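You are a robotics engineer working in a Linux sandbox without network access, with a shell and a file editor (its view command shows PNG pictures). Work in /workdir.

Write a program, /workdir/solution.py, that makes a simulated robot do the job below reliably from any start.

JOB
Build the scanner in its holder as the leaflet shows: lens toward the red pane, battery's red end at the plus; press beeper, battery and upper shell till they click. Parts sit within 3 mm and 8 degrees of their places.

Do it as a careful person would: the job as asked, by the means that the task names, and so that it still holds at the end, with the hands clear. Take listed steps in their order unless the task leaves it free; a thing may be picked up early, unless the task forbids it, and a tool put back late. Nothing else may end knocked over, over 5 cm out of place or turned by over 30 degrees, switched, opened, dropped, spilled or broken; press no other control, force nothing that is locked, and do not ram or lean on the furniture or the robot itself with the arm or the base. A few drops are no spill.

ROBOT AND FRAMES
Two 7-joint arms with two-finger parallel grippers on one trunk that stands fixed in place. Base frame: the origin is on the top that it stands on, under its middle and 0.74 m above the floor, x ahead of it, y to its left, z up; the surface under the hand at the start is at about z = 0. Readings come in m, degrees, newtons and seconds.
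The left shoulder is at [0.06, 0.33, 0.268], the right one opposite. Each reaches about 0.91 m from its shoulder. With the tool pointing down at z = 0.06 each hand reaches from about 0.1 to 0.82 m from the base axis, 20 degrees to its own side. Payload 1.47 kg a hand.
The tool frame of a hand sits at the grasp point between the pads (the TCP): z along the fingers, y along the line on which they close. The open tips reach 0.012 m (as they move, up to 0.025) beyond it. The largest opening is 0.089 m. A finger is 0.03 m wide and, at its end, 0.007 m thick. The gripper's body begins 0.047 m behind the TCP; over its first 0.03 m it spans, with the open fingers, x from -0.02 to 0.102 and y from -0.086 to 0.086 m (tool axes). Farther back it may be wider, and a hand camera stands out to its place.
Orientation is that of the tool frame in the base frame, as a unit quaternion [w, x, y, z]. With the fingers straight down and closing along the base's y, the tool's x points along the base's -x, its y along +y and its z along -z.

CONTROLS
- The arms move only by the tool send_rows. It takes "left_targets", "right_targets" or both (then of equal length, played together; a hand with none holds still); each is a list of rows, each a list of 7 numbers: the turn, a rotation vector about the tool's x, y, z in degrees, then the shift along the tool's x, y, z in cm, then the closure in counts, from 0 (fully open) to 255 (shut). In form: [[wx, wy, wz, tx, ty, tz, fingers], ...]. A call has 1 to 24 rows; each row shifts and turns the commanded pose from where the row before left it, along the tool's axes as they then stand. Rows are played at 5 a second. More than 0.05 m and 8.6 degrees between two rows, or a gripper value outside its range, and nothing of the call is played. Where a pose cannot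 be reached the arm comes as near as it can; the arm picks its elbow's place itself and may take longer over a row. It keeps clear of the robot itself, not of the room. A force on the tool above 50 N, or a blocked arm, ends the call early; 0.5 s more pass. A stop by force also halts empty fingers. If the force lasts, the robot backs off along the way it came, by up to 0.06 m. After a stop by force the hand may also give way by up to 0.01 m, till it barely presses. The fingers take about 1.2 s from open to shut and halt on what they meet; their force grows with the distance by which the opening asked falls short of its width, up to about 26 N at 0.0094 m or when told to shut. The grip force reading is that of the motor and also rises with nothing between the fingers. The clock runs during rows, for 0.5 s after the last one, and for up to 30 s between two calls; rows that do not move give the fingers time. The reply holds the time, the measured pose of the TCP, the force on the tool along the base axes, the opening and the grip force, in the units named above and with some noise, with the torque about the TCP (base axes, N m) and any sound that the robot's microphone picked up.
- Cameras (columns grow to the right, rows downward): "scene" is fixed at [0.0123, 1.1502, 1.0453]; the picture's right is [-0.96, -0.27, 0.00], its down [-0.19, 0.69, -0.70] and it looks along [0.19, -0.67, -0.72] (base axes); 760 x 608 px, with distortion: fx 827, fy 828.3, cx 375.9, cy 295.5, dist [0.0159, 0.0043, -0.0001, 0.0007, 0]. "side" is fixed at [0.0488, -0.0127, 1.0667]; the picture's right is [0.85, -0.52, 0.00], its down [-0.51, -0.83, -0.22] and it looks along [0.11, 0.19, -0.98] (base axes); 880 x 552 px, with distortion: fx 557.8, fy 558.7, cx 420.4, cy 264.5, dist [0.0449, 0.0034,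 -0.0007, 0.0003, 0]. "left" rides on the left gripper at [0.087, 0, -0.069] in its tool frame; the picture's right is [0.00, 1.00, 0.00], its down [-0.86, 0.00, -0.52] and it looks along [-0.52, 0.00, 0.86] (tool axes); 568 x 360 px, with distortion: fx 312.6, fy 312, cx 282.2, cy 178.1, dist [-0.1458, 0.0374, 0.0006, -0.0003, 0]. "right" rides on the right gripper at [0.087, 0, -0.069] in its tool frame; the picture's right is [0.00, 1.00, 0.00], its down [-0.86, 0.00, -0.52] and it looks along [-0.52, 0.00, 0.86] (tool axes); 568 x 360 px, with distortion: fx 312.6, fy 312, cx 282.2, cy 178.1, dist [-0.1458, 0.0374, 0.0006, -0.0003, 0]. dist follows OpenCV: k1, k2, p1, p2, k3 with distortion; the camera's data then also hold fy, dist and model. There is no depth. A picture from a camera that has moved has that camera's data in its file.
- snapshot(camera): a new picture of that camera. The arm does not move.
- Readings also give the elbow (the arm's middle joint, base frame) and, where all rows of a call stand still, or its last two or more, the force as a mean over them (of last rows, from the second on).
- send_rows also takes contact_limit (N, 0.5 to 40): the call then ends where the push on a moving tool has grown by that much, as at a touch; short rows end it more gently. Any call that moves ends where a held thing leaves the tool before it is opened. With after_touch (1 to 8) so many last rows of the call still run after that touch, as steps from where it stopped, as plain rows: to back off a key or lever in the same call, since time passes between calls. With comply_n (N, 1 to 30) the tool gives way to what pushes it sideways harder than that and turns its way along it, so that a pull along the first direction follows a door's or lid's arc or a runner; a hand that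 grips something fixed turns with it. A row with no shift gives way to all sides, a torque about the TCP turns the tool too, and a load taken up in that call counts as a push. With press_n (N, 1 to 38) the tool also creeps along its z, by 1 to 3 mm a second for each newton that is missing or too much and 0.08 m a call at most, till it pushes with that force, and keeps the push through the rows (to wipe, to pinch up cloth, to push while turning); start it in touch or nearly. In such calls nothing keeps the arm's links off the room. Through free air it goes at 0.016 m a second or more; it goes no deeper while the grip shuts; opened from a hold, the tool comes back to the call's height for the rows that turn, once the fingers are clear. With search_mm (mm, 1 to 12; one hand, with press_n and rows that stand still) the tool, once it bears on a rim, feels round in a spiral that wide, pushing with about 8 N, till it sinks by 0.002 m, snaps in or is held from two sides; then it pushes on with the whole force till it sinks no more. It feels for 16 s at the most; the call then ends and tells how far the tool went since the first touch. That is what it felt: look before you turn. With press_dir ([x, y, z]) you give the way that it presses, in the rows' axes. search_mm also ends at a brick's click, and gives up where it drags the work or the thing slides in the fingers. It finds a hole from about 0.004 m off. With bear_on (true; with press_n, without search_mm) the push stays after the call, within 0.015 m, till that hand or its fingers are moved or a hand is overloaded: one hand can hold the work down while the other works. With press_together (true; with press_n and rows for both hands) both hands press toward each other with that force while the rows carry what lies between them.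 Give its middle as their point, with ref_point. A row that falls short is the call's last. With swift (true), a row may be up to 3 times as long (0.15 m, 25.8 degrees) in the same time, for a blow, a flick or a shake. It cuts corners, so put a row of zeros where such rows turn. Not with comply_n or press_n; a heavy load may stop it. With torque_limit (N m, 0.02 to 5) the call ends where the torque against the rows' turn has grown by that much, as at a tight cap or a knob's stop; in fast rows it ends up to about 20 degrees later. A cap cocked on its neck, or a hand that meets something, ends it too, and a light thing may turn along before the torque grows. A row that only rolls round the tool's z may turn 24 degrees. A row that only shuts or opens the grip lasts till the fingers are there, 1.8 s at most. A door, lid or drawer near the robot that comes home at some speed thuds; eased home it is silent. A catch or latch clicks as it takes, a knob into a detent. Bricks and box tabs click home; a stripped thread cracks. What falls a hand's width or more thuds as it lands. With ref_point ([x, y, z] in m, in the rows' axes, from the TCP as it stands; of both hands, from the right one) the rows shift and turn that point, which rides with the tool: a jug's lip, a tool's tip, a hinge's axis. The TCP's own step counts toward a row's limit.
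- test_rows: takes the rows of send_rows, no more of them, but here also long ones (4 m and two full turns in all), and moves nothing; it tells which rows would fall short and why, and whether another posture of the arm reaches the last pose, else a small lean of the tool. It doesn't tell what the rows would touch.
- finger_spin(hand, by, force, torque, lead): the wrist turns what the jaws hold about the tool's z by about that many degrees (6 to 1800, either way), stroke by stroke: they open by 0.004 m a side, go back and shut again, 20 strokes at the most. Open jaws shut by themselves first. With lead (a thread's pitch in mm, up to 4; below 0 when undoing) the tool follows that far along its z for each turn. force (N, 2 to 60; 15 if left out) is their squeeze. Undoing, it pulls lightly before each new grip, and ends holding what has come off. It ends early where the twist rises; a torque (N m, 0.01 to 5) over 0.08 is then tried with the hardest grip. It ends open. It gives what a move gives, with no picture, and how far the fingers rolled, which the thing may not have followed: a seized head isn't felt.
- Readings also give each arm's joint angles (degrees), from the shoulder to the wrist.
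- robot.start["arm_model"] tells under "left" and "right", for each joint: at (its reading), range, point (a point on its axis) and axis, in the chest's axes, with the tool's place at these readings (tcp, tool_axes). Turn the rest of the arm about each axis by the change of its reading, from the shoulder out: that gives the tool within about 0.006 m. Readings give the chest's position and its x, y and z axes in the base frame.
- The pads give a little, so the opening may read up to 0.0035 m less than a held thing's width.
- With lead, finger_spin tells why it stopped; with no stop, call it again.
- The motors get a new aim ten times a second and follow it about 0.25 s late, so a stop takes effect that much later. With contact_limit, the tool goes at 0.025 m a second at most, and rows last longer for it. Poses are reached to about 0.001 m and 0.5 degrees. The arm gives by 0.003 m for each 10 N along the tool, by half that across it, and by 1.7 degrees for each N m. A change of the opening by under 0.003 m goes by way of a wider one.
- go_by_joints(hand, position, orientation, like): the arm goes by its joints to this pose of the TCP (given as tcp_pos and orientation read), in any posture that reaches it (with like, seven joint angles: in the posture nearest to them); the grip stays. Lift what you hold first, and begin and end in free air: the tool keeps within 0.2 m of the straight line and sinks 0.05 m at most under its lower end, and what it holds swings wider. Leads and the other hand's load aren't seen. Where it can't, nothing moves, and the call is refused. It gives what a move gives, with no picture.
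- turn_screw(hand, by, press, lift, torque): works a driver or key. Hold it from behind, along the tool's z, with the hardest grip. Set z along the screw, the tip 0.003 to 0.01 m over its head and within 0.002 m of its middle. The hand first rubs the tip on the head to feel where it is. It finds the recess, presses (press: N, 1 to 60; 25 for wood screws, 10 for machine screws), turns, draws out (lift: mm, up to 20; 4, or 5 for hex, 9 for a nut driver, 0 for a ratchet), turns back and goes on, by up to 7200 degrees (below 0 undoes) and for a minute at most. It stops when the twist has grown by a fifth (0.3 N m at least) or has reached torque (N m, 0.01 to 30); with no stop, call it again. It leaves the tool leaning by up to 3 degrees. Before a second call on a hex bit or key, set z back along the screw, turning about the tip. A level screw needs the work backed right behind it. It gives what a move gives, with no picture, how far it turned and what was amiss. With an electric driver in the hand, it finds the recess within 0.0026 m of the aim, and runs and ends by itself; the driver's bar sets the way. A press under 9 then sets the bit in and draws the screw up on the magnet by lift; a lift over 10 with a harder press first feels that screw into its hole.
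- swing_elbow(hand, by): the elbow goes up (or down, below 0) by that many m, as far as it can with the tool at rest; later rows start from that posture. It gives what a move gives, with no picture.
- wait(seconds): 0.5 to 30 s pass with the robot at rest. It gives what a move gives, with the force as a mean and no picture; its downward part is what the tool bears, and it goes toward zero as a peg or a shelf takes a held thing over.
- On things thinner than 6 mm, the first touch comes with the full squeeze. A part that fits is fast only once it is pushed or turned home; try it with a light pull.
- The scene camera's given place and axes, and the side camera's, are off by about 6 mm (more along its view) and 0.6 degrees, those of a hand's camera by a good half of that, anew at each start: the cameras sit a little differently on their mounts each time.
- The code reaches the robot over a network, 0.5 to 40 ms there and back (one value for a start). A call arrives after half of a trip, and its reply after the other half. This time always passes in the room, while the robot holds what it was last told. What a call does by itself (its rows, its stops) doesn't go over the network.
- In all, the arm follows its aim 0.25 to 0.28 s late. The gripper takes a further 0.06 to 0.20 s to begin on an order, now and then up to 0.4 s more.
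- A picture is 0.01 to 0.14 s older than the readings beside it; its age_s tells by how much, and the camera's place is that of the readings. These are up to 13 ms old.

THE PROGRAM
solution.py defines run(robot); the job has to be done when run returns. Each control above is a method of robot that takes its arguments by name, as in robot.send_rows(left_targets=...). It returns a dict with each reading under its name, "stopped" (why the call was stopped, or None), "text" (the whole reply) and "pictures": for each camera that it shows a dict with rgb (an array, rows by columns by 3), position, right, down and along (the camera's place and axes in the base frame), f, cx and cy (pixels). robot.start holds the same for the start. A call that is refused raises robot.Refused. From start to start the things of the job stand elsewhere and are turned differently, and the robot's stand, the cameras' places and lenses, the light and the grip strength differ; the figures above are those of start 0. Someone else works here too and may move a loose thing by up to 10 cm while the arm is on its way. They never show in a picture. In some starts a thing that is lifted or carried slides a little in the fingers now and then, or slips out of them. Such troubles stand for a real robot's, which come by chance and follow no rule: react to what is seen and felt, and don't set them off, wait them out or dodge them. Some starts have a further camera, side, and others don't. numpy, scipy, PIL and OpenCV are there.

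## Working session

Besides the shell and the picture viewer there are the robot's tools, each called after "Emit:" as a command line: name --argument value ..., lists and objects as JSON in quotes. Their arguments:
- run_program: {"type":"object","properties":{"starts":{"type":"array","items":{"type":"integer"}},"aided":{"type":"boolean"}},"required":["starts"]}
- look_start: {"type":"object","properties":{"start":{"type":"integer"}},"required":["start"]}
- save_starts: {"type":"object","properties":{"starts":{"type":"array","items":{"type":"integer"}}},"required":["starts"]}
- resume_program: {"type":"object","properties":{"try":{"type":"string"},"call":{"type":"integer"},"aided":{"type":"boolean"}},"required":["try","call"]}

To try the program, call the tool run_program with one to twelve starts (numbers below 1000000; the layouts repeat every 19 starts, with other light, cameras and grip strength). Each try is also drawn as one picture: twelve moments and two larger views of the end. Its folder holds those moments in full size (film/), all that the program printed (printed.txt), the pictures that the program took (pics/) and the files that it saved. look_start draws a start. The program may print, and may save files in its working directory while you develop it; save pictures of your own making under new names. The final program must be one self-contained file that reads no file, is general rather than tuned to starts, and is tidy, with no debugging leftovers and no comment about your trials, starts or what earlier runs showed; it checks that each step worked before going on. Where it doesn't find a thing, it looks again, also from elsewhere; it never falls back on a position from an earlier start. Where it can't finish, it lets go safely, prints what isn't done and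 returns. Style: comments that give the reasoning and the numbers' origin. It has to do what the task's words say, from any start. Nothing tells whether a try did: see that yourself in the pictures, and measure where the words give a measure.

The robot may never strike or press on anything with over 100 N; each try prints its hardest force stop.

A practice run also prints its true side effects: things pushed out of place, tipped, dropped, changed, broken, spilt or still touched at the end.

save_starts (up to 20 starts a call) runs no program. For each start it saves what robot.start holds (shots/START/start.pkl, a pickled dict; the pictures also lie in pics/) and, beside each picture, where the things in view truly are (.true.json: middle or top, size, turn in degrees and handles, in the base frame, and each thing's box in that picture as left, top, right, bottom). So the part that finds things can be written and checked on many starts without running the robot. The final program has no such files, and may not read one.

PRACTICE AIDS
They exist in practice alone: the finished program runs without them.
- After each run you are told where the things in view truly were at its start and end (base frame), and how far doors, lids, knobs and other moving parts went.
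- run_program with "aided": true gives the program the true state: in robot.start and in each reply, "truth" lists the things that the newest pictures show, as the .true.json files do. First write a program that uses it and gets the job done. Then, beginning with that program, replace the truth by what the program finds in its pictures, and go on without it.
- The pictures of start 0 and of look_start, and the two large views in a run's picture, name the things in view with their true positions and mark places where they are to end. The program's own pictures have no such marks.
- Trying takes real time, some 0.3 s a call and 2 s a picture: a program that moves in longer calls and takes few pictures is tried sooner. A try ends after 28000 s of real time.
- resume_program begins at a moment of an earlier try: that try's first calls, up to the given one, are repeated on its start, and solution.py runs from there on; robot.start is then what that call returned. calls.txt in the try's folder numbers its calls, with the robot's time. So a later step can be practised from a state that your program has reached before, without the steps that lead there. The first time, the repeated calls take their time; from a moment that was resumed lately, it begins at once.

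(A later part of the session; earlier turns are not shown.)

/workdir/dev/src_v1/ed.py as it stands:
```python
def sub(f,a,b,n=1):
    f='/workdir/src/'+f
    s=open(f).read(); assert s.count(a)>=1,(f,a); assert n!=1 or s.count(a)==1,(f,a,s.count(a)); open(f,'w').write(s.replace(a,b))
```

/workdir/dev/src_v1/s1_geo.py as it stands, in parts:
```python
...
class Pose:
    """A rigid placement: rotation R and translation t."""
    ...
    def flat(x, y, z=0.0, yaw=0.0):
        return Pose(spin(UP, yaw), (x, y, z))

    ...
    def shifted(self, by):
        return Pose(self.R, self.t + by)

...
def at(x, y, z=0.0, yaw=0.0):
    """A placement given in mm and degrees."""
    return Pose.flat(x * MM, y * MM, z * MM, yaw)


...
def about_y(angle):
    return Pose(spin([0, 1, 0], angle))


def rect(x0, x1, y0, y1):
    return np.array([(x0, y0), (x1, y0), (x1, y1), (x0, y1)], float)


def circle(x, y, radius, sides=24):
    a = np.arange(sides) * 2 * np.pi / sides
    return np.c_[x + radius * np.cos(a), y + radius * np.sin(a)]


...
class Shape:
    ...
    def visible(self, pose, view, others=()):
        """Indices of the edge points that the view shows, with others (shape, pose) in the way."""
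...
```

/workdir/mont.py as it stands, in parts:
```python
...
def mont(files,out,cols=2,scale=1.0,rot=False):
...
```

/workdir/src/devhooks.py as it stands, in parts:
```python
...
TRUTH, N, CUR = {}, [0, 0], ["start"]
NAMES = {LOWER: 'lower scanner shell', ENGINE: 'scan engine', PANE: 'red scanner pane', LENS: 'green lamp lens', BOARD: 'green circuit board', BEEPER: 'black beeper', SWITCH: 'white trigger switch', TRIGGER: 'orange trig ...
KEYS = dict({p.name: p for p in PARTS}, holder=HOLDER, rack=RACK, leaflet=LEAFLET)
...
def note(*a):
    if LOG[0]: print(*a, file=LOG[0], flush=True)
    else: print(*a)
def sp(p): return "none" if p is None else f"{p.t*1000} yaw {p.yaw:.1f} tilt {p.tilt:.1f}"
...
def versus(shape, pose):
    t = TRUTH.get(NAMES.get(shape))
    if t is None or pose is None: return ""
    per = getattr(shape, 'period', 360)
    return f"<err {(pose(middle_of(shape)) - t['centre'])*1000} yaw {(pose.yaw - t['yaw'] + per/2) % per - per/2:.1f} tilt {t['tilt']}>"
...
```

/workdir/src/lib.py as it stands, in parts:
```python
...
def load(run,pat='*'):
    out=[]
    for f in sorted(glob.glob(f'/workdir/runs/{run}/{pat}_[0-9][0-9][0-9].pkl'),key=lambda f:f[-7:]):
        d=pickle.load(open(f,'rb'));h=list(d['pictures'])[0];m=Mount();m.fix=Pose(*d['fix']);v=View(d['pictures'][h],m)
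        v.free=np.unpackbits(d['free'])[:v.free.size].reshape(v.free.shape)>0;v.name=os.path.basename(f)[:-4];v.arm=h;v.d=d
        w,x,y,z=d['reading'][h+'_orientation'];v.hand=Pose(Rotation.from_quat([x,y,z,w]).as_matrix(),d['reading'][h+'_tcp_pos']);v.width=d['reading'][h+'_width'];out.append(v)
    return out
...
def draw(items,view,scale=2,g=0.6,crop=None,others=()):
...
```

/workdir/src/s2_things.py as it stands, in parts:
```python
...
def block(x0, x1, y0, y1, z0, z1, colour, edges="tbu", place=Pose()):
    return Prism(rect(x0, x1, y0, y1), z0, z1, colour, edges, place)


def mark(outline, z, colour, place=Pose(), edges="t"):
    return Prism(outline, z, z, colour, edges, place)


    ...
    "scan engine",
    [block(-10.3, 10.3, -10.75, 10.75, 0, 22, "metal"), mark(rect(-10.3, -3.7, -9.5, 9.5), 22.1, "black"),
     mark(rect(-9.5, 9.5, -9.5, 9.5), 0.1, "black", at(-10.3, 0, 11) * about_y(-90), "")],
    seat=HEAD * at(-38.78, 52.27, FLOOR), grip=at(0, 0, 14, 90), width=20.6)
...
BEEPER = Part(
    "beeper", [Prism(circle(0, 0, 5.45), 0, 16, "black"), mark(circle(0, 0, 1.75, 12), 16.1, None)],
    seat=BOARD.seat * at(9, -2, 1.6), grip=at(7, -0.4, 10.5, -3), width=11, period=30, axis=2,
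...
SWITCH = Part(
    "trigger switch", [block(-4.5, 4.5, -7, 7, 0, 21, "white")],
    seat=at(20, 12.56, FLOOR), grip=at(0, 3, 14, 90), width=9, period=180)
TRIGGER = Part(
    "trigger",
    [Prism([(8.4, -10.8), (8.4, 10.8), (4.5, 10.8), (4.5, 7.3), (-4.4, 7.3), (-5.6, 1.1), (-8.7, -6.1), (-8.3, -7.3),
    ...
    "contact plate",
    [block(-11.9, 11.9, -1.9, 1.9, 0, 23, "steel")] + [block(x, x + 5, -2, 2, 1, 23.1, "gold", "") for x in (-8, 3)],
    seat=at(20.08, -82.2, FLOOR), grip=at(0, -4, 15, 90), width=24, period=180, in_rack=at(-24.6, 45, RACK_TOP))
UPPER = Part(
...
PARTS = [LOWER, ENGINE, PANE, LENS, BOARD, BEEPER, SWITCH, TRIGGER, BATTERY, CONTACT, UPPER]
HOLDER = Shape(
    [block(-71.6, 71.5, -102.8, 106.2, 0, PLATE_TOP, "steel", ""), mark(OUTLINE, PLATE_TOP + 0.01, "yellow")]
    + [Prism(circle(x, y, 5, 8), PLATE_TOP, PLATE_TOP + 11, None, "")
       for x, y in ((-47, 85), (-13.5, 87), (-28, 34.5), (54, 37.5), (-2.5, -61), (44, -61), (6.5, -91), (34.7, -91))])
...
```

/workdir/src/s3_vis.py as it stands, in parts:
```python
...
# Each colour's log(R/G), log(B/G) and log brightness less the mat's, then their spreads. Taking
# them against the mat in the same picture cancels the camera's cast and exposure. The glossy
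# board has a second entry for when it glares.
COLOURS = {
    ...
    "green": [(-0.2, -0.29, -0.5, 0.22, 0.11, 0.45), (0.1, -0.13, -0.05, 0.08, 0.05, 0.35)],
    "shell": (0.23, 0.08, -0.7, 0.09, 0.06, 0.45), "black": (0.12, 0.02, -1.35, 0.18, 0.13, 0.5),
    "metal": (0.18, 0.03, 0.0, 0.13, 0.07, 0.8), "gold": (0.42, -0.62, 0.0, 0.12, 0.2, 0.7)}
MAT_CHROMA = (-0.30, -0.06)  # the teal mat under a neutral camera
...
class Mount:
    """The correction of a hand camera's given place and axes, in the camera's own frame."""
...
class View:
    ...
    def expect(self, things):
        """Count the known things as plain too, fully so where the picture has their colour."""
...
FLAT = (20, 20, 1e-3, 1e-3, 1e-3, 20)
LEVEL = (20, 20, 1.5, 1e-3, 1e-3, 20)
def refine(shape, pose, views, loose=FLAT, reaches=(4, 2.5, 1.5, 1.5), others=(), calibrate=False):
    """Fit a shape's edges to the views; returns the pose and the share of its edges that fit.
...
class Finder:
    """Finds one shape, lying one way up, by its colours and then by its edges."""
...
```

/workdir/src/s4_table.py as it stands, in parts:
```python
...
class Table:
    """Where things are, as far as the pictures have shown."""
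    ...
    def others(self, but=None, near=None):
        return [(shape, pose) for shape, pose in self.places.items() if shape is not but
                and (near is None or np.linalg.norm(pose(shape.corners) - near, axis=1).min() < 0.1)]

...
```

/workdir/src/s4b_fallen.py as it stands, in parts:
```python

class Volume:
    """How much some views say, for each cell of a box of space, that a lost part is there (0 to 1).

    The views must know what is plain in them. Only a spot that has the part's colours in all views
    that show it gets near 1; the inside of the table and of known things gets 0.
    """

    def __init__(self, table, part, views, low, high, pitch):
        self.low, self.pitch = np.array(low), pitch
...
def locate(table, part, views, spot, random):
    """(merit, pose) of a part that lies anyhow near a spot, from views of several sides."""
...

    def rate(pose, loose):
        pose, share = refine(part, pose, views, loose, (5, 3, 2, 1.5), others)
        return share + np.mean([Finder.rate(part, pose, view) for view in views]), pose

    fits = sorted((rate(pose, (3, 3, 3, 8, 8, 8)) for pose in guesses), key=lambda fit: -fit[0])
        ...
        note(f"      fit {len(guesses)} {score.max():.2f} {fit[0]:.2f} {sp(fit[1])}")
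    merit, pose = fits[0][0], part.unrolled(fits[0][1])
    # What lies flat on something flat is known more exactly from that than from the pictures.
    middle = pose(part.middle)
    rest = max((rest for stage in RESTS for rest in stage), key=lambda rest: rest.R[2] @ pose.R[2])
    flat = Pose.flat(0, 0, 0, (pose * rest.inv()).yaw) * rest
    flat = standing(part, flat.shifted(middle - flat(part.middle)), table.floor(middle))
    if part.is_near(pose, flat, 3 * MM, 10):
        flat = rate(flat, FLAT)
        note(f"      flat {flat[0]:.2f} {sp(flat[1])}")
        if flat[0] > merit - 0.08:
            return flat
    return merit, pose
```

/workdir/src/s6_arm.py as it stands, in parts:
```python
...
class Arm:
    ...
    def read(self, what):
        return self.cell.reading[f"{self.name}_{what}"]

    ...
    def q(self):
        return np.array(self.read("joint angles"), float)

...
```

View /tmp/a.png

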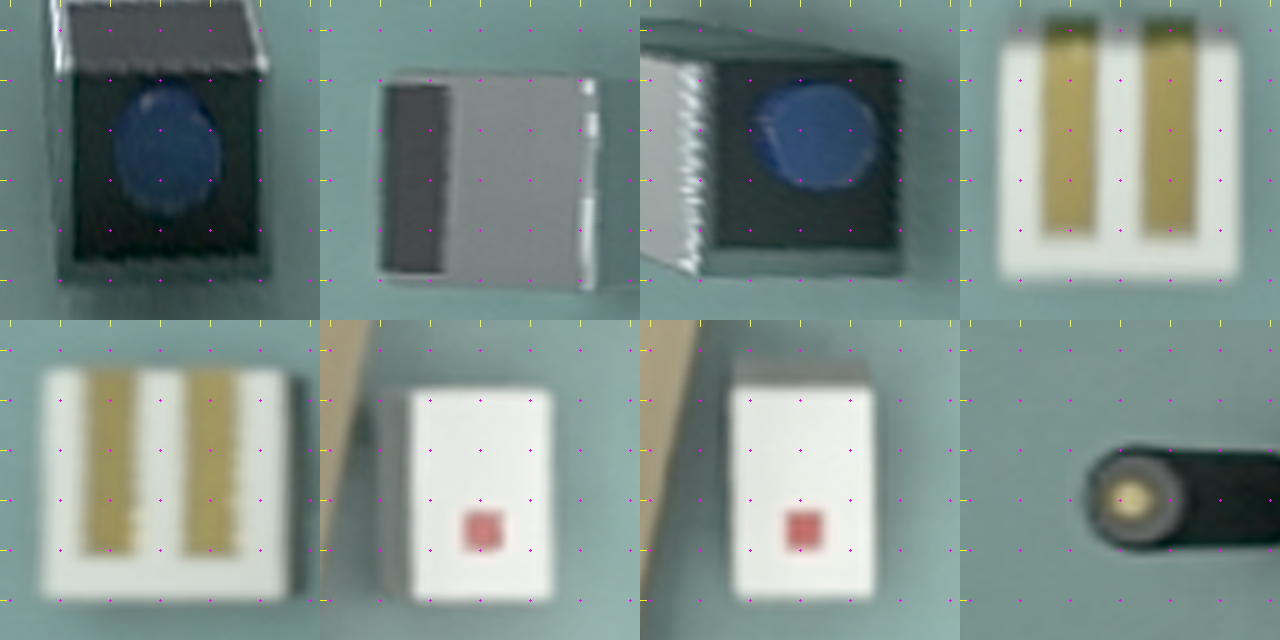

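```bash
cd /workdir/src; cat > e1.py <<'E'
from ed import sub
sub('s2_things.py','''    [block(-10.3, 10.3, -10.75, 10.75, 0, 22, "metal"), mark(rect(-10.3, -3.7, -9.5, 9.5), 22.1, "black"),
     mark(rect(-9.5, 9.5, -9.5, 9.5), 0.1, "black", at(-10.3, 0, 11) * about_y(-90), "")],''','''    [block(-10.3, 10.3, -10.75, 10.75, 0, 22, "metal"), mark(rect(-10.3, -3.3, -9.5, 9.5), 22.1, "black"),
     mark(rect(2.5, 22, -9.5, 9.5), 10.4, "black", about_y(-90), ""),
     mark(circle(14.3, 0, 5.3, 16), 10.8, "glass", about_y(-90))],''')
sub('s2_things.py','mark(circle(0, 0, 1.75, 12), 16.1, None)','mark(circle(0, 0, 1.9, 12), 16.1, "gold")')
sub('s2_things.py','''    "trigger switch", [block(-4.5, 4.5, -7, 7, 0, 21, "white")],
''','''    "trigger switch",
    [block(-4.5, 4.5, -7, 7, 0, 21, "white")]
    + [mark(rect(12.3, 16.1, -1.9, 1.9), 4.6, "plus", at(0, 0, 0, turn) * about_y(-90)) for turn in (0, 180)],
''')
sub('s2_things.py','''    [block(-11.9, 11.9, -1.9, 1.9, 0, 23, "steel")] + [block(x, x + 5, -2, 2, 1, 23.1, "gold", "") for x in (-8, 3)],''','''    [block(-11.9, 11.9, -1.9, 1.9, 0, 23, "steel")]
    + [block(x, x + 5.2, -2, 2, 4.3, 23.1, "gold", "bu") for x in (-7.6, 2.4)],''')
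sub('s3_vis.py','''    "shell": (0.23, 0.08, -0.7, 0.09, 0.06, 0.45), "black": (0.12, 0.02, -1.35, 0.18, 0.13, 0.5),
''','''    "black": [(0.12, 0.02, -1.35, 0.18, 0.13, 0.5), (0.27, 0.06, -0.85, 0.07, 0.05, 0.25)],
    "shell": (0.23, 0.08, -0.7, 0.09, 0.06, 0.45), "glass": (-0.3, 0.46, -1.0, 0.25, 0.15, 0.6),
''')
sub('s3_vis.py','''The glossy
# board has a second entry for when it glares.''','''Glossy green
# and black have a second entry for when they glare.''')
sub('s3_vis.py','"gold": (0.42, -0.62, 0.0, 0.12, 0.2, 0.7)','"gold": (0.42, -0.55, 0.0, 0.12, 0.22, 0.7)')
sub('s4b_fallen.py','''    def rate(pose, loose):
        pose, share = refine(part, pose, views, loose, (5, 3, 2, 1.5), others)
        return share + np.mean([Finder.rate(part, pose, view) for view in views]), pose
''','''    def shown(pose):
        return sum(len(part.visible(pose, view, others)) for view in views)

    def rate(pose, loose):
        """Of two poses that fit equally well, the one that accounts for more edges is right."""
        pose, share = refine(part, pose, views, loose, (5, 3, 2, 1.5), others)
        share = CHANCE + (share - CHANCE) * shown(pose) / usual
        return share + np.mean([Finder.rate(part, pose, view) for view in views]), pose

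    usual = max(np.median([shown(pose) for pose in guesses]), len(part.points) / 2)''')
sub('s4b_fallen.py','''        flat = rate(flat, FLAT)
        note(f"      flat {flat[0]:.2f} {sp(flat[1])}")
        if flat[0] > merit - 0.08:
            return flat
    return merit, pose''','''        rating, flat = rate(flat, FLAT)
        note(f"      flat {rating:.2f} {sp(flat)}")
        if rating > merit - 0.2:
            return merit, flat
    return merit, pose''')
sub('s4b_fallen.py','''class Volume:''','''CHANCE = 0.3  # the share of edges that fit in a wrong pose


class Volume:''')
E
python3 e1.py; cat > t14.py <<'E'
exec(open('lib.py').read())
# t14.py run:part:pics,... : locate on saved pictures
ims=[]
for arg in sys.argv[1:]:
    run,name,nums=arg.split(':');part=next(p for p in PARTS if name in p.name);nums=[int(a) for a in nums.split(',')]
    views=[v for v in load(run) if int(v.name[-3:]) in nums];d=views[-1].d;TRUTH.update(d['truth'])
    T=Table();T.places.update({KEYS[n]:Pose(*p) for n,p in d['places'].items() if KEYS[n] is not part})
    for v in views: v.expect(T.others())
    t0=time.time();m,pose=locate(T,part,views,np.array(TRUTH[NAMES[part]]['centre'])+.003,np.random.default_rng(0));print(arg,f'{m:.2f}',sp(pose),versus(part,pose),f'{time.time()-t0:.0f}s')
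    ims+=[draw([(part,pose)],v,3,crop=(66,66)) for v in views]
mont(ims,'/tmp/a.png',8)
E
python3 t14.py 025_start31:switch:58,59,60,61 025_start34:beeper:62,68,69 026_start19:beeper:21,22,23,24 026_start19:engine:28,29,30,31 026_start19:engine:35,36,37,38 026_start19:pane:42,43,44,45 026_start19:contact:51,52,53,54 026_start19:lens:60,61
```

```text
      fit 36 0.74 1.48 [241.21 -53.08   4.54] yaw -111.4 tilt 89.0
      fit 36 0.74 1.45 [241.33 -53.12   4.52] yaw 70.1 tilt 88.8
      fit 36 0.74 1.37 [241.73 -53.36   4.49] yaw 74.4 tilt 87.6
      fit 36 0.74 1.26 [233.69 -72.72   5.04] yaw 67.4 tilt 91.4
      flat 1.48 [241.2  -53.04   4.6 ] yaw -111.2 tilt 90.0
025_start31:switch:58,59,60,61 1.48 [241.2  -53.04   4.6 ] yaw -111.2 tilt 90.0 <err [ 0.41  1.17 -0.4 ] yaw 82.8 tilt 90> 10s
      fit 20 0.64 1.27 [ 416.56 -146.32    5.08] yaw -68.5 tilt 94.0
      fit 20 0.64 1.27 [ 410.63 -131.11    4.92] yaw 106.9 tilt 87.2
      fit 20 0.64 1.26 [ 416.43 -146.21    6.62] yaw -67.6 tilt 96.3
      fit 20 0.64 1.21 [ 417.7  -145.07   10.43] yaw -68.8 tilt 99.6
      flat 1.21 [ 416.4  -146.01    5.45] yaw -69.1 tilt 90.0
025_start34:beeper:62,68,69 1.27 [ 416.4  -146.01    5.45] yaw -69.1 tilt 90.0 <err [ 0.53 -0.48  0.45] yaw 0.9 tilt 90> 5s
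      fit 11 0.75 1.62 [423.22 -28.43  -1.13] yaw -179.7 tilt 0.1
      fit 11 0.75 1.62 [423.37 -28.46  -1.12] yaw -30.0 tilt 0.8
      fit 11 0.75 1.60 [423.25 -28.25  -0.99] yaw 51.7 tilt 1.1
      fit 11 0.75 1.59 [423.31 -28.42  -1.14] yaw 130.9 tilt 0.4
      flat 1.51 [423.24 -28.45  -0.  ] yaw -178.9 tilt 0.0
026_start19:beeper:21,22,23,24 1.62 [423.24 -28.45  -0.  ] yaw -178.9 tilt 0.0 <err [-0.76 -0.45  0.05] yaw -2.9 tilt 0> 3s
      fit 36 0.66 1.07 [170.11 118.8   10.25] yaw 178.9 tilt 89.6
      fit 36 0.66 0.90 [170.02 118.86  10.27] yaw -2.0 tilt 89.5
      fit 36 0.66 0.83 [169.66  96.57  10.41] yaw 178.3 tilt 90.5
      fit 36 0.66 0.83 [169.72 107.77  -0.96] yaw 180.0 tilt 1.2
      flat 1.02 [170.19 118.78  10.75] yaw 179.9 tilt 90.0
026_start19:engine:28,29,30,31 1.07 [170.19 118.78  10.75] yaw 179.9 tilt 90.0 <err [ 0.42 -0.27 -0.25] yaw -0.1 tilt 90> 13s
      fit 36 0.66 1.12 [173.47 117.68  -0.8 ] yaw 60.8 tilt 0.9
      fit 36 0.66 1.00 [163.88 122.85  10.37] yaw 61.5 tilt 90.6
      fit 36 0.66 1.00 [183.23 112.35  10.06] yaw 61.8 tilt 89.0
      fit 36 0.66 0.99 [173.77 117.46  21.05] yaw 26.5 tilt 179.2
      flat 0.99 [173.68 117.41  -0.  ] yaw 61.2 tilt 0.0
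026_start19:engine:35,36,37,38 1.12 [173.68 117.41  -0.  ] yaw 61.2 tilt 0.0 <err [-0.44 -0.81  0.05] yaw 1.2 tilt 0> 9s
      fit 2 0.48 1.07 [302.26 367.57   1.35] yaw -149.5 tilt 91.7
      fit 2 0.48 1.07 [290.85 387.54   0.69] yaw 29.0 tilt 88.4
      flat 1.02 [302.33 367.48   1.9 ] yaw -149.9 tilt 90.0
026_start19:pane:42,43,44,45 1.07 [302.33 367.48   1.9 ] yaw -149.9 tilt 90.0 <err [-0.43 -0.57 -0.1 ] yaw 0.1 tilt 90> 3s
      fit 14 0.73 1.51 [167.04  27.53   1.68] yaw 119.8 tilt 89.7
      fit 14 0.73 1.34 [187.04  39.08   1.73] yaw 120.1 tilt 89.9
      fit 14 0.73 1.18 [167.35  27.57   5.47] yaw -71.8 tilt 96.6
      fit 14 0.73 1.13 [167.35  27.93   2.29] yaw 127.7 tilt 78.4
      flat 1.49 [167.03  27.56   2.  ] yaw 119.8 tilt 90.0
026_start19:contact:51,52,53,54 1.51 [167.03  27.56   2.  ] yaw 119.8 tilt 90.0 <err [ 0.06 -0.7  -0.  ] yaw -0.2 tilt 90> 4s
      fit 31 0.66 1.49 [169.5  192.14   2.44] yaw -0.8 tilt 91.7
      fit 31 0.66 1.48 [169.69 215.14   1.8 ] yaw -179.9 tilt 88.6
      fit 31 0.66 1.34 [169.89 215.53   1.12] yaw -2.3 tilt 82.0
      fit 31 0.66 1.31 [168.91 192.74   4.75] yaw 172.5 tilt 99.2
      flat 1.47 [169.78 192.19   1.9 ] yaw 0.5 tilt 90.0
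026_start19:lens:60,61 1.49 [169.78 192.19   1.9 ] yaw 0.5 tilt 90.0 <err [-0.31 -0.31 -0.1 ] yaw 0.5 tilt 90> 4s
```

View /tmp/a.png

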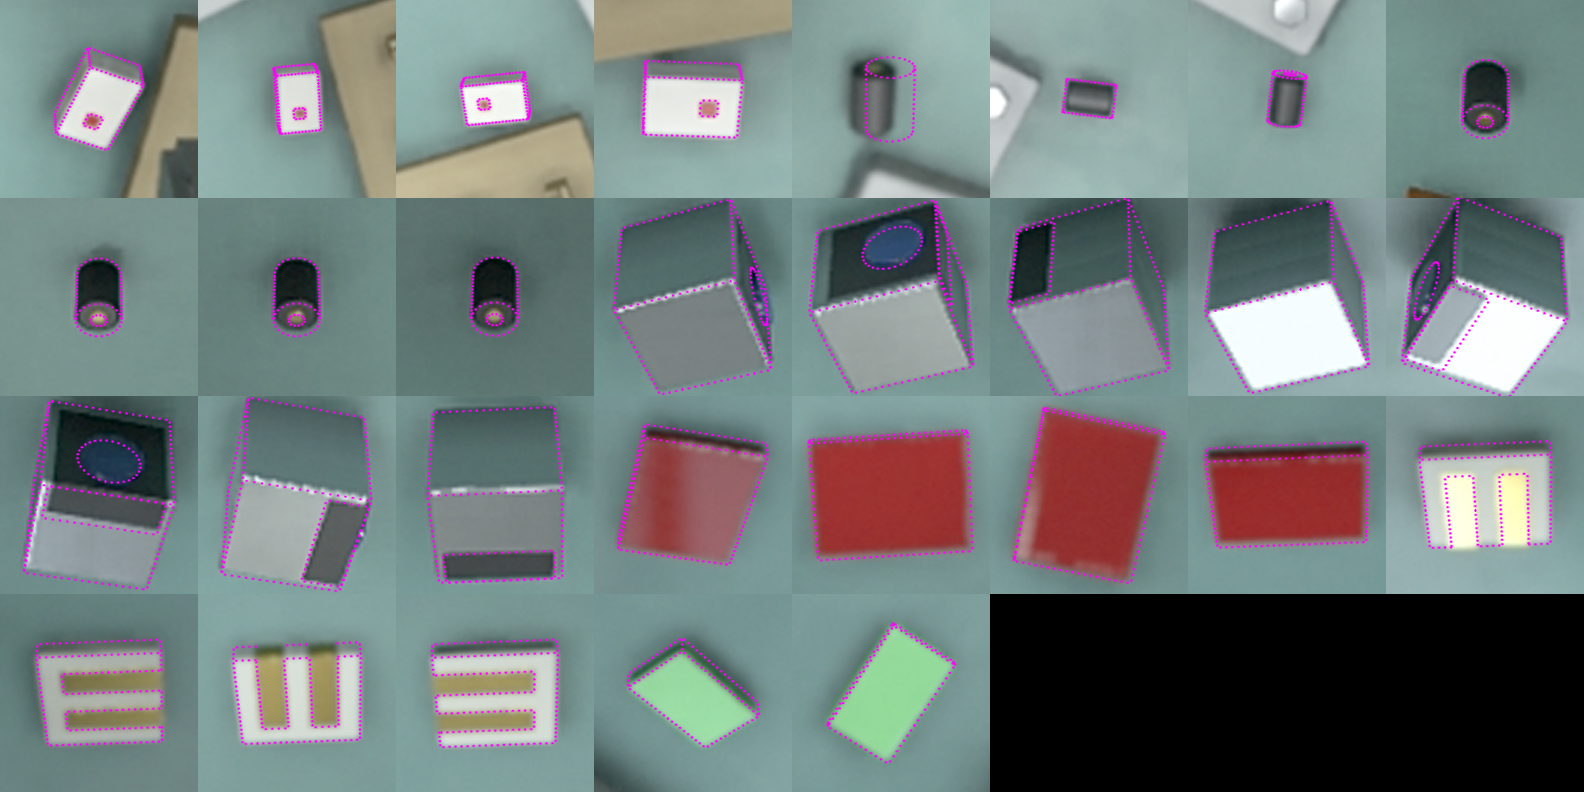

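```bash
cd /workdir; grep -h "calibrated" runs/02[456]_*/log.txt runs/024*/printed.txt 2>/dev/null | cut -c1-170
```

```text
   calibrated right 5 [255.08  50.01   0.5 ] yaw -90.3 tilt 0.0 0.95 mount [-1.35  0.61  1.49] [-0.15 -0.21  0.05]
   calibrated left 5 [255.35  50.19  -0.89] yaw -90.3 tilt 0.0 0.94 mount [2.35 0.21 4.63] [-0.19  0.22  0.14]
   calibrated right 5 [305.78  50.5    0.36] yaw -89.9 tilt 0.0 0.94 mount [-2.89  1.38 -1.33] [-0.43  0.46  0.19]
   calibrated left 5 [306.08  50.13  -0.87] yaw -89.7 tilt 0.0 0.92 mount [-2.65  0.93  0.67] [ 0.1   0.34 -0.02]
   calibrated right 5 [305.9   50.73  -1.01] yaw -89.6 tilt 0.0 0.92 mount [-3.28 -1.22 -4.97] [-0.15 -0.1  -0.46]
   calibrated left 5 [305.95  50.08  -0.54] yaw -90.1 tilt 0.0 0.89 mount [ 0.97 -0.85  3.46] [ 0.46 -0.33 -0.04]
   calibrated right 5 [305.49  49.29   0.75] yaw -90.3 tilt 0.0 0.93 mount [ 0.59 -1.3   2.12] [-0.27  0.13  0.3 ]
   calibrated left 5 [305.06  49.46  -0.77] yaw -89.8 tilt 0.0 0.94 mount [3.54 0.92 1.36] [ 0.05  0.21 -0.19]
   calibrated right 5 [305.69 -50.66   0.43] yaw -90.3 tilt 0.0 0.93 mount [ 3.72 -1.51 -0.81] [-0.18 -0.17  0.16]
   calibrated left 5 [305.57 -50.4   -0.31] yaw -90.4 tilt 0.0 0.91 mount [ 0.43 -0.78 -1.82] [-0.29 -0.3   0.36]
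   calibrated right 5 [304.84 249.64  -1.12] yaw -90.2 tilt 0.0 0.91 mount [-1.31 -1.11 -3.55] [-0.01 -0.69  0.04]
   calibrated left 4 [305.   250.15  -1.14] yaw -90.1 tilt 0.0 0.92 mount [ 1.76  1.01 -1.9 ] [-0.13  0.    0.03]
   calibrated right 5 [305.06 249.43  -0.17] yaw -90.2 tilt 0.0 0.90 mount [-3.98 -1.12  0.96] [-0.23 -0.04 -0.07]
   calibrated left 4 [304.83 249.62  -0.16] yaw -90.2 tilt 0.0 0.95 mount [1.71 2.23 3.56] [0.22 0.18 0.04]
   calibrated right 5 [305.02 249.3    0.52] yaw -90.3 tilt 0.0 0.90 mount [-3.13 -0.48  0.22] [-0.16 -0.29  0.  ]
   calibrated left 4 [304.78 249.65   0.46] yaw -90.1 tilt 0.0 0.94 mount [1.67 2.51 3.06] [ 0.21  0.2  -0.02]
   calibrated right 5 [305.92  50.79   0.08] yaw -90.5 tilt 0.0 0.93 mount [-0.68  0.51 -0.82] [-0.62 -0.18  0.29]
   calibrated left 5 [305.93  50.46  -0.18] yaw -90.3 tilt 0.0 0.92 mount [-1.43  4.34  5.83] [0.02 0.24 0.09]
   calibrated right 5 [255.    49.98   0.27] yaw -90.1 tilt 0.0 0.95 mount [-1.37  0.57  1.71] [-0.13 -0.18 -0.09]
   calibrated left 5 [255.45  50.28  -0.41] yaw -90.4 tilt 0.0 0.94 mount [2.1  0.62 4.27] [-0.16  0.27  0.25]
```

```bash
cd /workdir/src; cat > t17.py <<'E'
exec(open('lib.py').read())
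res={}
for run in ('024_start19','024_start20','025_start31','025_start33','025_start34','025_start35'):
    V=load(run);cal=[v for v in V if v.d['caller']=='calibrate']
    for label,loose in (('level',LEVEL),('z.3',(20,20,.3,1e-3,1e-3,20)),('flat',FLAT)):
        M={}
        for arm in ('left','right'):
            vs=[v for v in cal if v.arm==arm];m=M[arm]=Mount()
            for v in vs: v.mount=m
            h=Pose(*vs[0].d['places']['holder']);h.t[2]=0
            h,share=refine(HOLDER,h,vs,loose,(16,12,8,5,3,2,1.5,1.5),calibrate=True)
        for v in V:
            if v.d['caller']!='confirm': continue
            part=next(p for p in PARTS if p.name.replace(' ','')==v.name[:-4]);t=v.d['truth'][NAMES[part]]
            if t['tilt']>3 or part.name not in v.d['places']: continue
            v.mount=M[v.arm];p=Pose(*v.d['places'][part.name])
            if np.linalg.norm((p(part.middle)-t['centre'])[:2])>.008: continue
            p=p.shifted(np.r_[(t['centre']-p(part.middle))[:2],0]);q,s=refine(part,p,[v],FLAT,(4,2.5,1.5))
            e=v.hand.R.T@((q(part.middle)-t['centre'])*(1,1,0))*1000
            if s>.55: res.setdefault(label,[]).append((*e[:2],s,v.hand.t[2]>.1))
for k,r in res.items():
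    r=np.array(r)
    for far in (1,0): q=r[r[:,3]==far];print(k,far,len(q),'mean',q.mean(0)[:3],'rms',np.sqrt((q[:,:2]**2).mean(0)))
E
python3 t17.py
```

```text
level 1 68 mean [ 0.4  -0.08  0.82] rms [0.79 0.65]
level 0 64 mean [ 0.53 -0.01  0.75] rms [0.85 0.58]
z.3 1 68 mean [ 0.38 -0.08  0.82] rms [0.77 0.65]
z.3 0 66 mean [ 0.54 -0.01  0.75] rms [0.87 0.56]
flat 1 68 mean [ 0.33 -0.07  0.83] rms [0.73 0.65]
flat 0 66 mean [0.41 0.01 0.76] rms [0.74 0.56]
```

```bash
cd /workdir; for r in 024_start19 024_start20 025_start33; do f=runs/$r/log.txt; [ -f $f ] || f=runs/$r/printed.txt; echo $r; sed -n '/===== upper/,$p' $f | grep "probe\|hold \|shell\|both" | cut -c1-130; done; sed -n '/===== upper/,$p' runs/025_start35/log.txt | grep "probe\|hold \|both" | cut -c1-110 | sed -n '1,34p;88,120p'
```

```text
024_start19
===== upper shell call 305 clock 412.3 cpu 34
   both <err [-0.46  0.23 -0.45] yaw 0.5 tilt 0>
   hold 0.73 slide -0.1 width 35.7 true [ 0.37  0.51 -0.2 ] tilt 0
   shell 0.00 [ 0.24  0.15 -0.  ] yaw -0.1 tilt 0.0
   probe 0 aim [0. 0.] at [-0.    0.28] heights [10.39] clicks 2
   probe 1 aim [ 0.  -0.8] at [ 0.16 -1.17] heights [9.81] clicks 2
   probe 2 aim [-0.8 -0.2] at [-0.52 -0.4 ] heights [-0.01] clicks 3
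024_start20
===== upper shell call 305 clock 419.6 cpu 35
   both <err [ 0.91  0.72 -0.45] yaw -0.2 tilt 0>
   hold 0.78 slide 0.0 width 36.2 true [ 0.45  0.29 -0.25] tilt 0
   shell 0.81 [-0.37  1.01 -0.  ] yaw 0.2 tilt 0.0
   probe 0 aim [0. 0.] at [ 0.66 -1.05] heights [10.59] clicks 2
   probe 1 aim [0.  0.2] at [-0.54 -0.08] heights [10.19] clicks 2
   probe 2 aim [0.4 0.4] at [0.18 0.99] heights [10.74] clicks 2
   hold 0.78 slide -0.0 width 36.2 true [-0.1  -0.23 -0.08] tilt 1
   shell 0.82 [-0.45  0.98 -0.  ] yaw 0.2 tilt 0.0
   probe 3 aim [0.6 0. ] at [-0.23 -1.08] heights [9.7] clicks 2
   probe 4 aim [0.8 0.2] at [0.69 0.88] heights [10.83] clicks 2
   probe 5 aim [ 0.8 -0.2] at [0.67 0.98] heights [11.53] clicks 2
   probe 6 aim [ 0.8 -0.2] at [2.27 0.38] heights [10.83] clicks 2
   probe 7 aim [ 0.6 -0.2] at [ 0.6  -1.28] heights [10.6] clicks 2
   hold 0.79 slide -0.1 width 36.2 true [-0.61 -0.68 -0.49] tilt 0
   shell 0.81 [-0.97  0.74 -0.  ] yaw 0.7 tilt 0.0
   probe 8 aim [-1.   0.6] at [-1.31  1.93] heights [10.24] clicks 2
   probe 9 aim [-1.   0.6] at [-1.17 -0.81] heights [10.63] clicks 2
   probe 10 aim [-1.   0.6] at [-0.93  2.23] heights [11.34] clicks 2
   probe 11 aim [-1.   0.6] at [-1.63  0.05] heights [4.97 4.52 0.58] clicks 3
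025_start33
===== upper shell call 317 clock 456.0 cpu 59
   both <err [-0.07 -1.25 -0.45] yaw 0.1 tilt 0>
   hold 0.75 slide 0.1 width 36.0 true [-0.53 -0.45  0.48] tilt 0
   shell 0.65 [0.38 0.06 0.  ] yaw -0.2 tilt 0.0
   probe 0 aim [0. 0.] at [ 1.95 -0.66] heights [11.31] clicks 2
   probe 1 aim [0. 0.] at [-0.46  0.37] heights [10.81] clicks 2
   probe 2 aim [ 0.4 -0.4] at [-0.65 -0.09] heights [11.18] clicks 2
   hold 0.78 slide -0.1 width 36.0 true [-0.81 -0.22  1.62] tilt 3
   shell 0.85 [0.26 0.58 0.  ] yaw 0.0 tilt 0.0
   probe 3 aim [ 0.6 -0.2] at [ 0.44 -0.09] heights [14.22] clicks 2
   probe 4 aim [ 0. -1.] at [ 0.48 -0.32] heights [14.83] clicks 2
   probe 5 aim [0.6 1. ] at [-0.39 -0.5 ] heights [14.25] clicks 2
   probe 6 aim [0.6 1. ] at [0.23 0.59] heights [5.26 2.5 ] clicks 3
   both <err [-0.7   0.99 -0.45] yaw 0.6 tilt 0>
   both <err [-0.36  0.89 -0.45] yaw 0.1 tilt 0>
   hold 0.72 slide -0.2 width 35.9 true [0.14 0.34 0.03] tilt 1
   probe 0 aim [0. 0.] at [0.58 0.23] heights [11.31] clicks 2
   probe 1 aim [-0.4 -0.2] at [-0.73 -0.51] heights [11.94] clicks 2
   probe 2 aim [-0.4  0.6] at [-1.12 -0.18] heights [10.6] clicks 2
   hold 0.70 slide 0.1 width 35.9 true [ 0.09 -0.14  0.09] tilt 1
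   probe 3 aim [-0.2  0.8] at [-0.15  0.47] heights [10.8] clicks 2
   probe 4 aim [ 0.4 -0.8] at [ 0.29 -0.55] heights [11.97] clicks 2
   probe 5 aim [-0.6  1.2] at [-0.37  1.99] heights [10.73] clicks 2
   probe 6 aim [ 1.2 -0.6] at [ 0.91 -0.19] heights [11.42] clicks 2
   probe 7 aim [0.6 1.2] at [2.49 0.49] heights [11.74] clicks 2
   hold 0.68 slide 0.1 width 35.9 true [ 0.47  0.35 -0.45] tilt 1
   probe 8 aim [0.6 1.2] at [0.35 2.04] heights [11.75] clicks 2
   probe 9 aim [ 0.  -1.4] at [-1.18 -0.84] heights [10.96] clicks 2
   probe 10 aim [-1.   0.8] at [-1.14  0.83] heights [11.37] clicks 2
   probe 11 aim [ 0.2 -1.4] at [ 0.54 -2.05] heights [11.81] clicks 2
   probe 12 aim [1. 1.] at [0.77 0.99] heights [11.84] clicks 2
   hold 0.69 slide 0.3 width 35.9 true [ 0.39  0.44 -0.42] tilt 0
   probe 13 aim [-0.2 -1.4] at [ 2.63 -0.86] heights [11.28] clicks 2
   probe 14 aim [-0.2 -1.4] at [-3.26 -0.64] heights [11.03] clicks 2
   probe 15 aim [-0.2 -1.4] at [-0.27 -2.23] heights [11.26] clicks 2
   probe 16 aim [ 1.2 -1. ] at [ 1.37 -0.87] heights [11.12] clicks 2
   probe 17 aim [ 0.  -1.2] at [-0.08 -2.07] heights [11.78] clicks 2
   hold 0.68 slide 0.2 width 35.9 true [ 0.71  0.16 -0.43] tilt 1
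   probe 18 aim [-0.4  1. ] at [-1.35  1.63] heights [10.02] clicks 2
   probe 19 aim [ 0. -1.] at [ 0.35 -1.81] heights [10.88] clicks 2
   both <err [-1.54  0.23 -0.45] yaw -0.2 tilt 0>
   hold 0.65 slide 2.4 width 35.7 true [-0.94 -0.15  1.5 ] tilt 3
   probe 0 aim [0. 0.] at [1.24 1.27] heights [14.55] clicks 2
   probe 1 aim [0. 0.] at [-0.67 -0.41] heights [14.91] clicks 2
   probe 2 aim [0.4 0. ] at [0.86 0.33] heights [14.45] clicks 2
   hold 0.67 slide -0.1 width 35.7 true [-0.82  0.25 -0.63] tilt 4
   probe 3 aim [-0.2  0.6] at [-1.03  1.58] heights [14.51] clicks 2
   probe 4 aim [ 0.4 -0.2] at [-0.62  1.05] heights [12.45] clicks 2
   probe 5 aim [ 0.4 -0.2] at [0.14 0.09] heights [12.31] clicks 2
   probe 6 aim [-1.  -0.4] at [-2.14 -0.1 ] heights [12.77] clicks 2
   probe 7 aim [ 1.  -0.6] at [ 0.54 -2.17] heights [12.45] clicks 2
   hold 0.67 slide -0.3 width 35.7 true [-1.61 -0.31 -1.38] tilt 2
   probe 8 aim [ 1.  -0.4] at [ 1.66 -0.58] heights [11.55] clicks 2
   probe 9 aim [-0.8 -0.6] at [ 0.63 -0.22] heights [11.64] clicks 2
   probe 10 aim [-1.  -0.6] at [-2.25 -0.73] heights [12.58] clicks 2
   probe 11 aim [-0.8 -0.6] at [-0.31  0.07] heights [11.87] clicks 2
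   probe 12 aim [-1.  -1.2] at [-2.06 -1.28] heights [11.89] clicks 2
   hold 0.66 slide -0.4 width 35.7 true [-1.82  0.49 -1.53] tilt 2
   probe 13 aim [0.2 1.8] at [-0.09  2.61] heights [1.13] clicks 3
```

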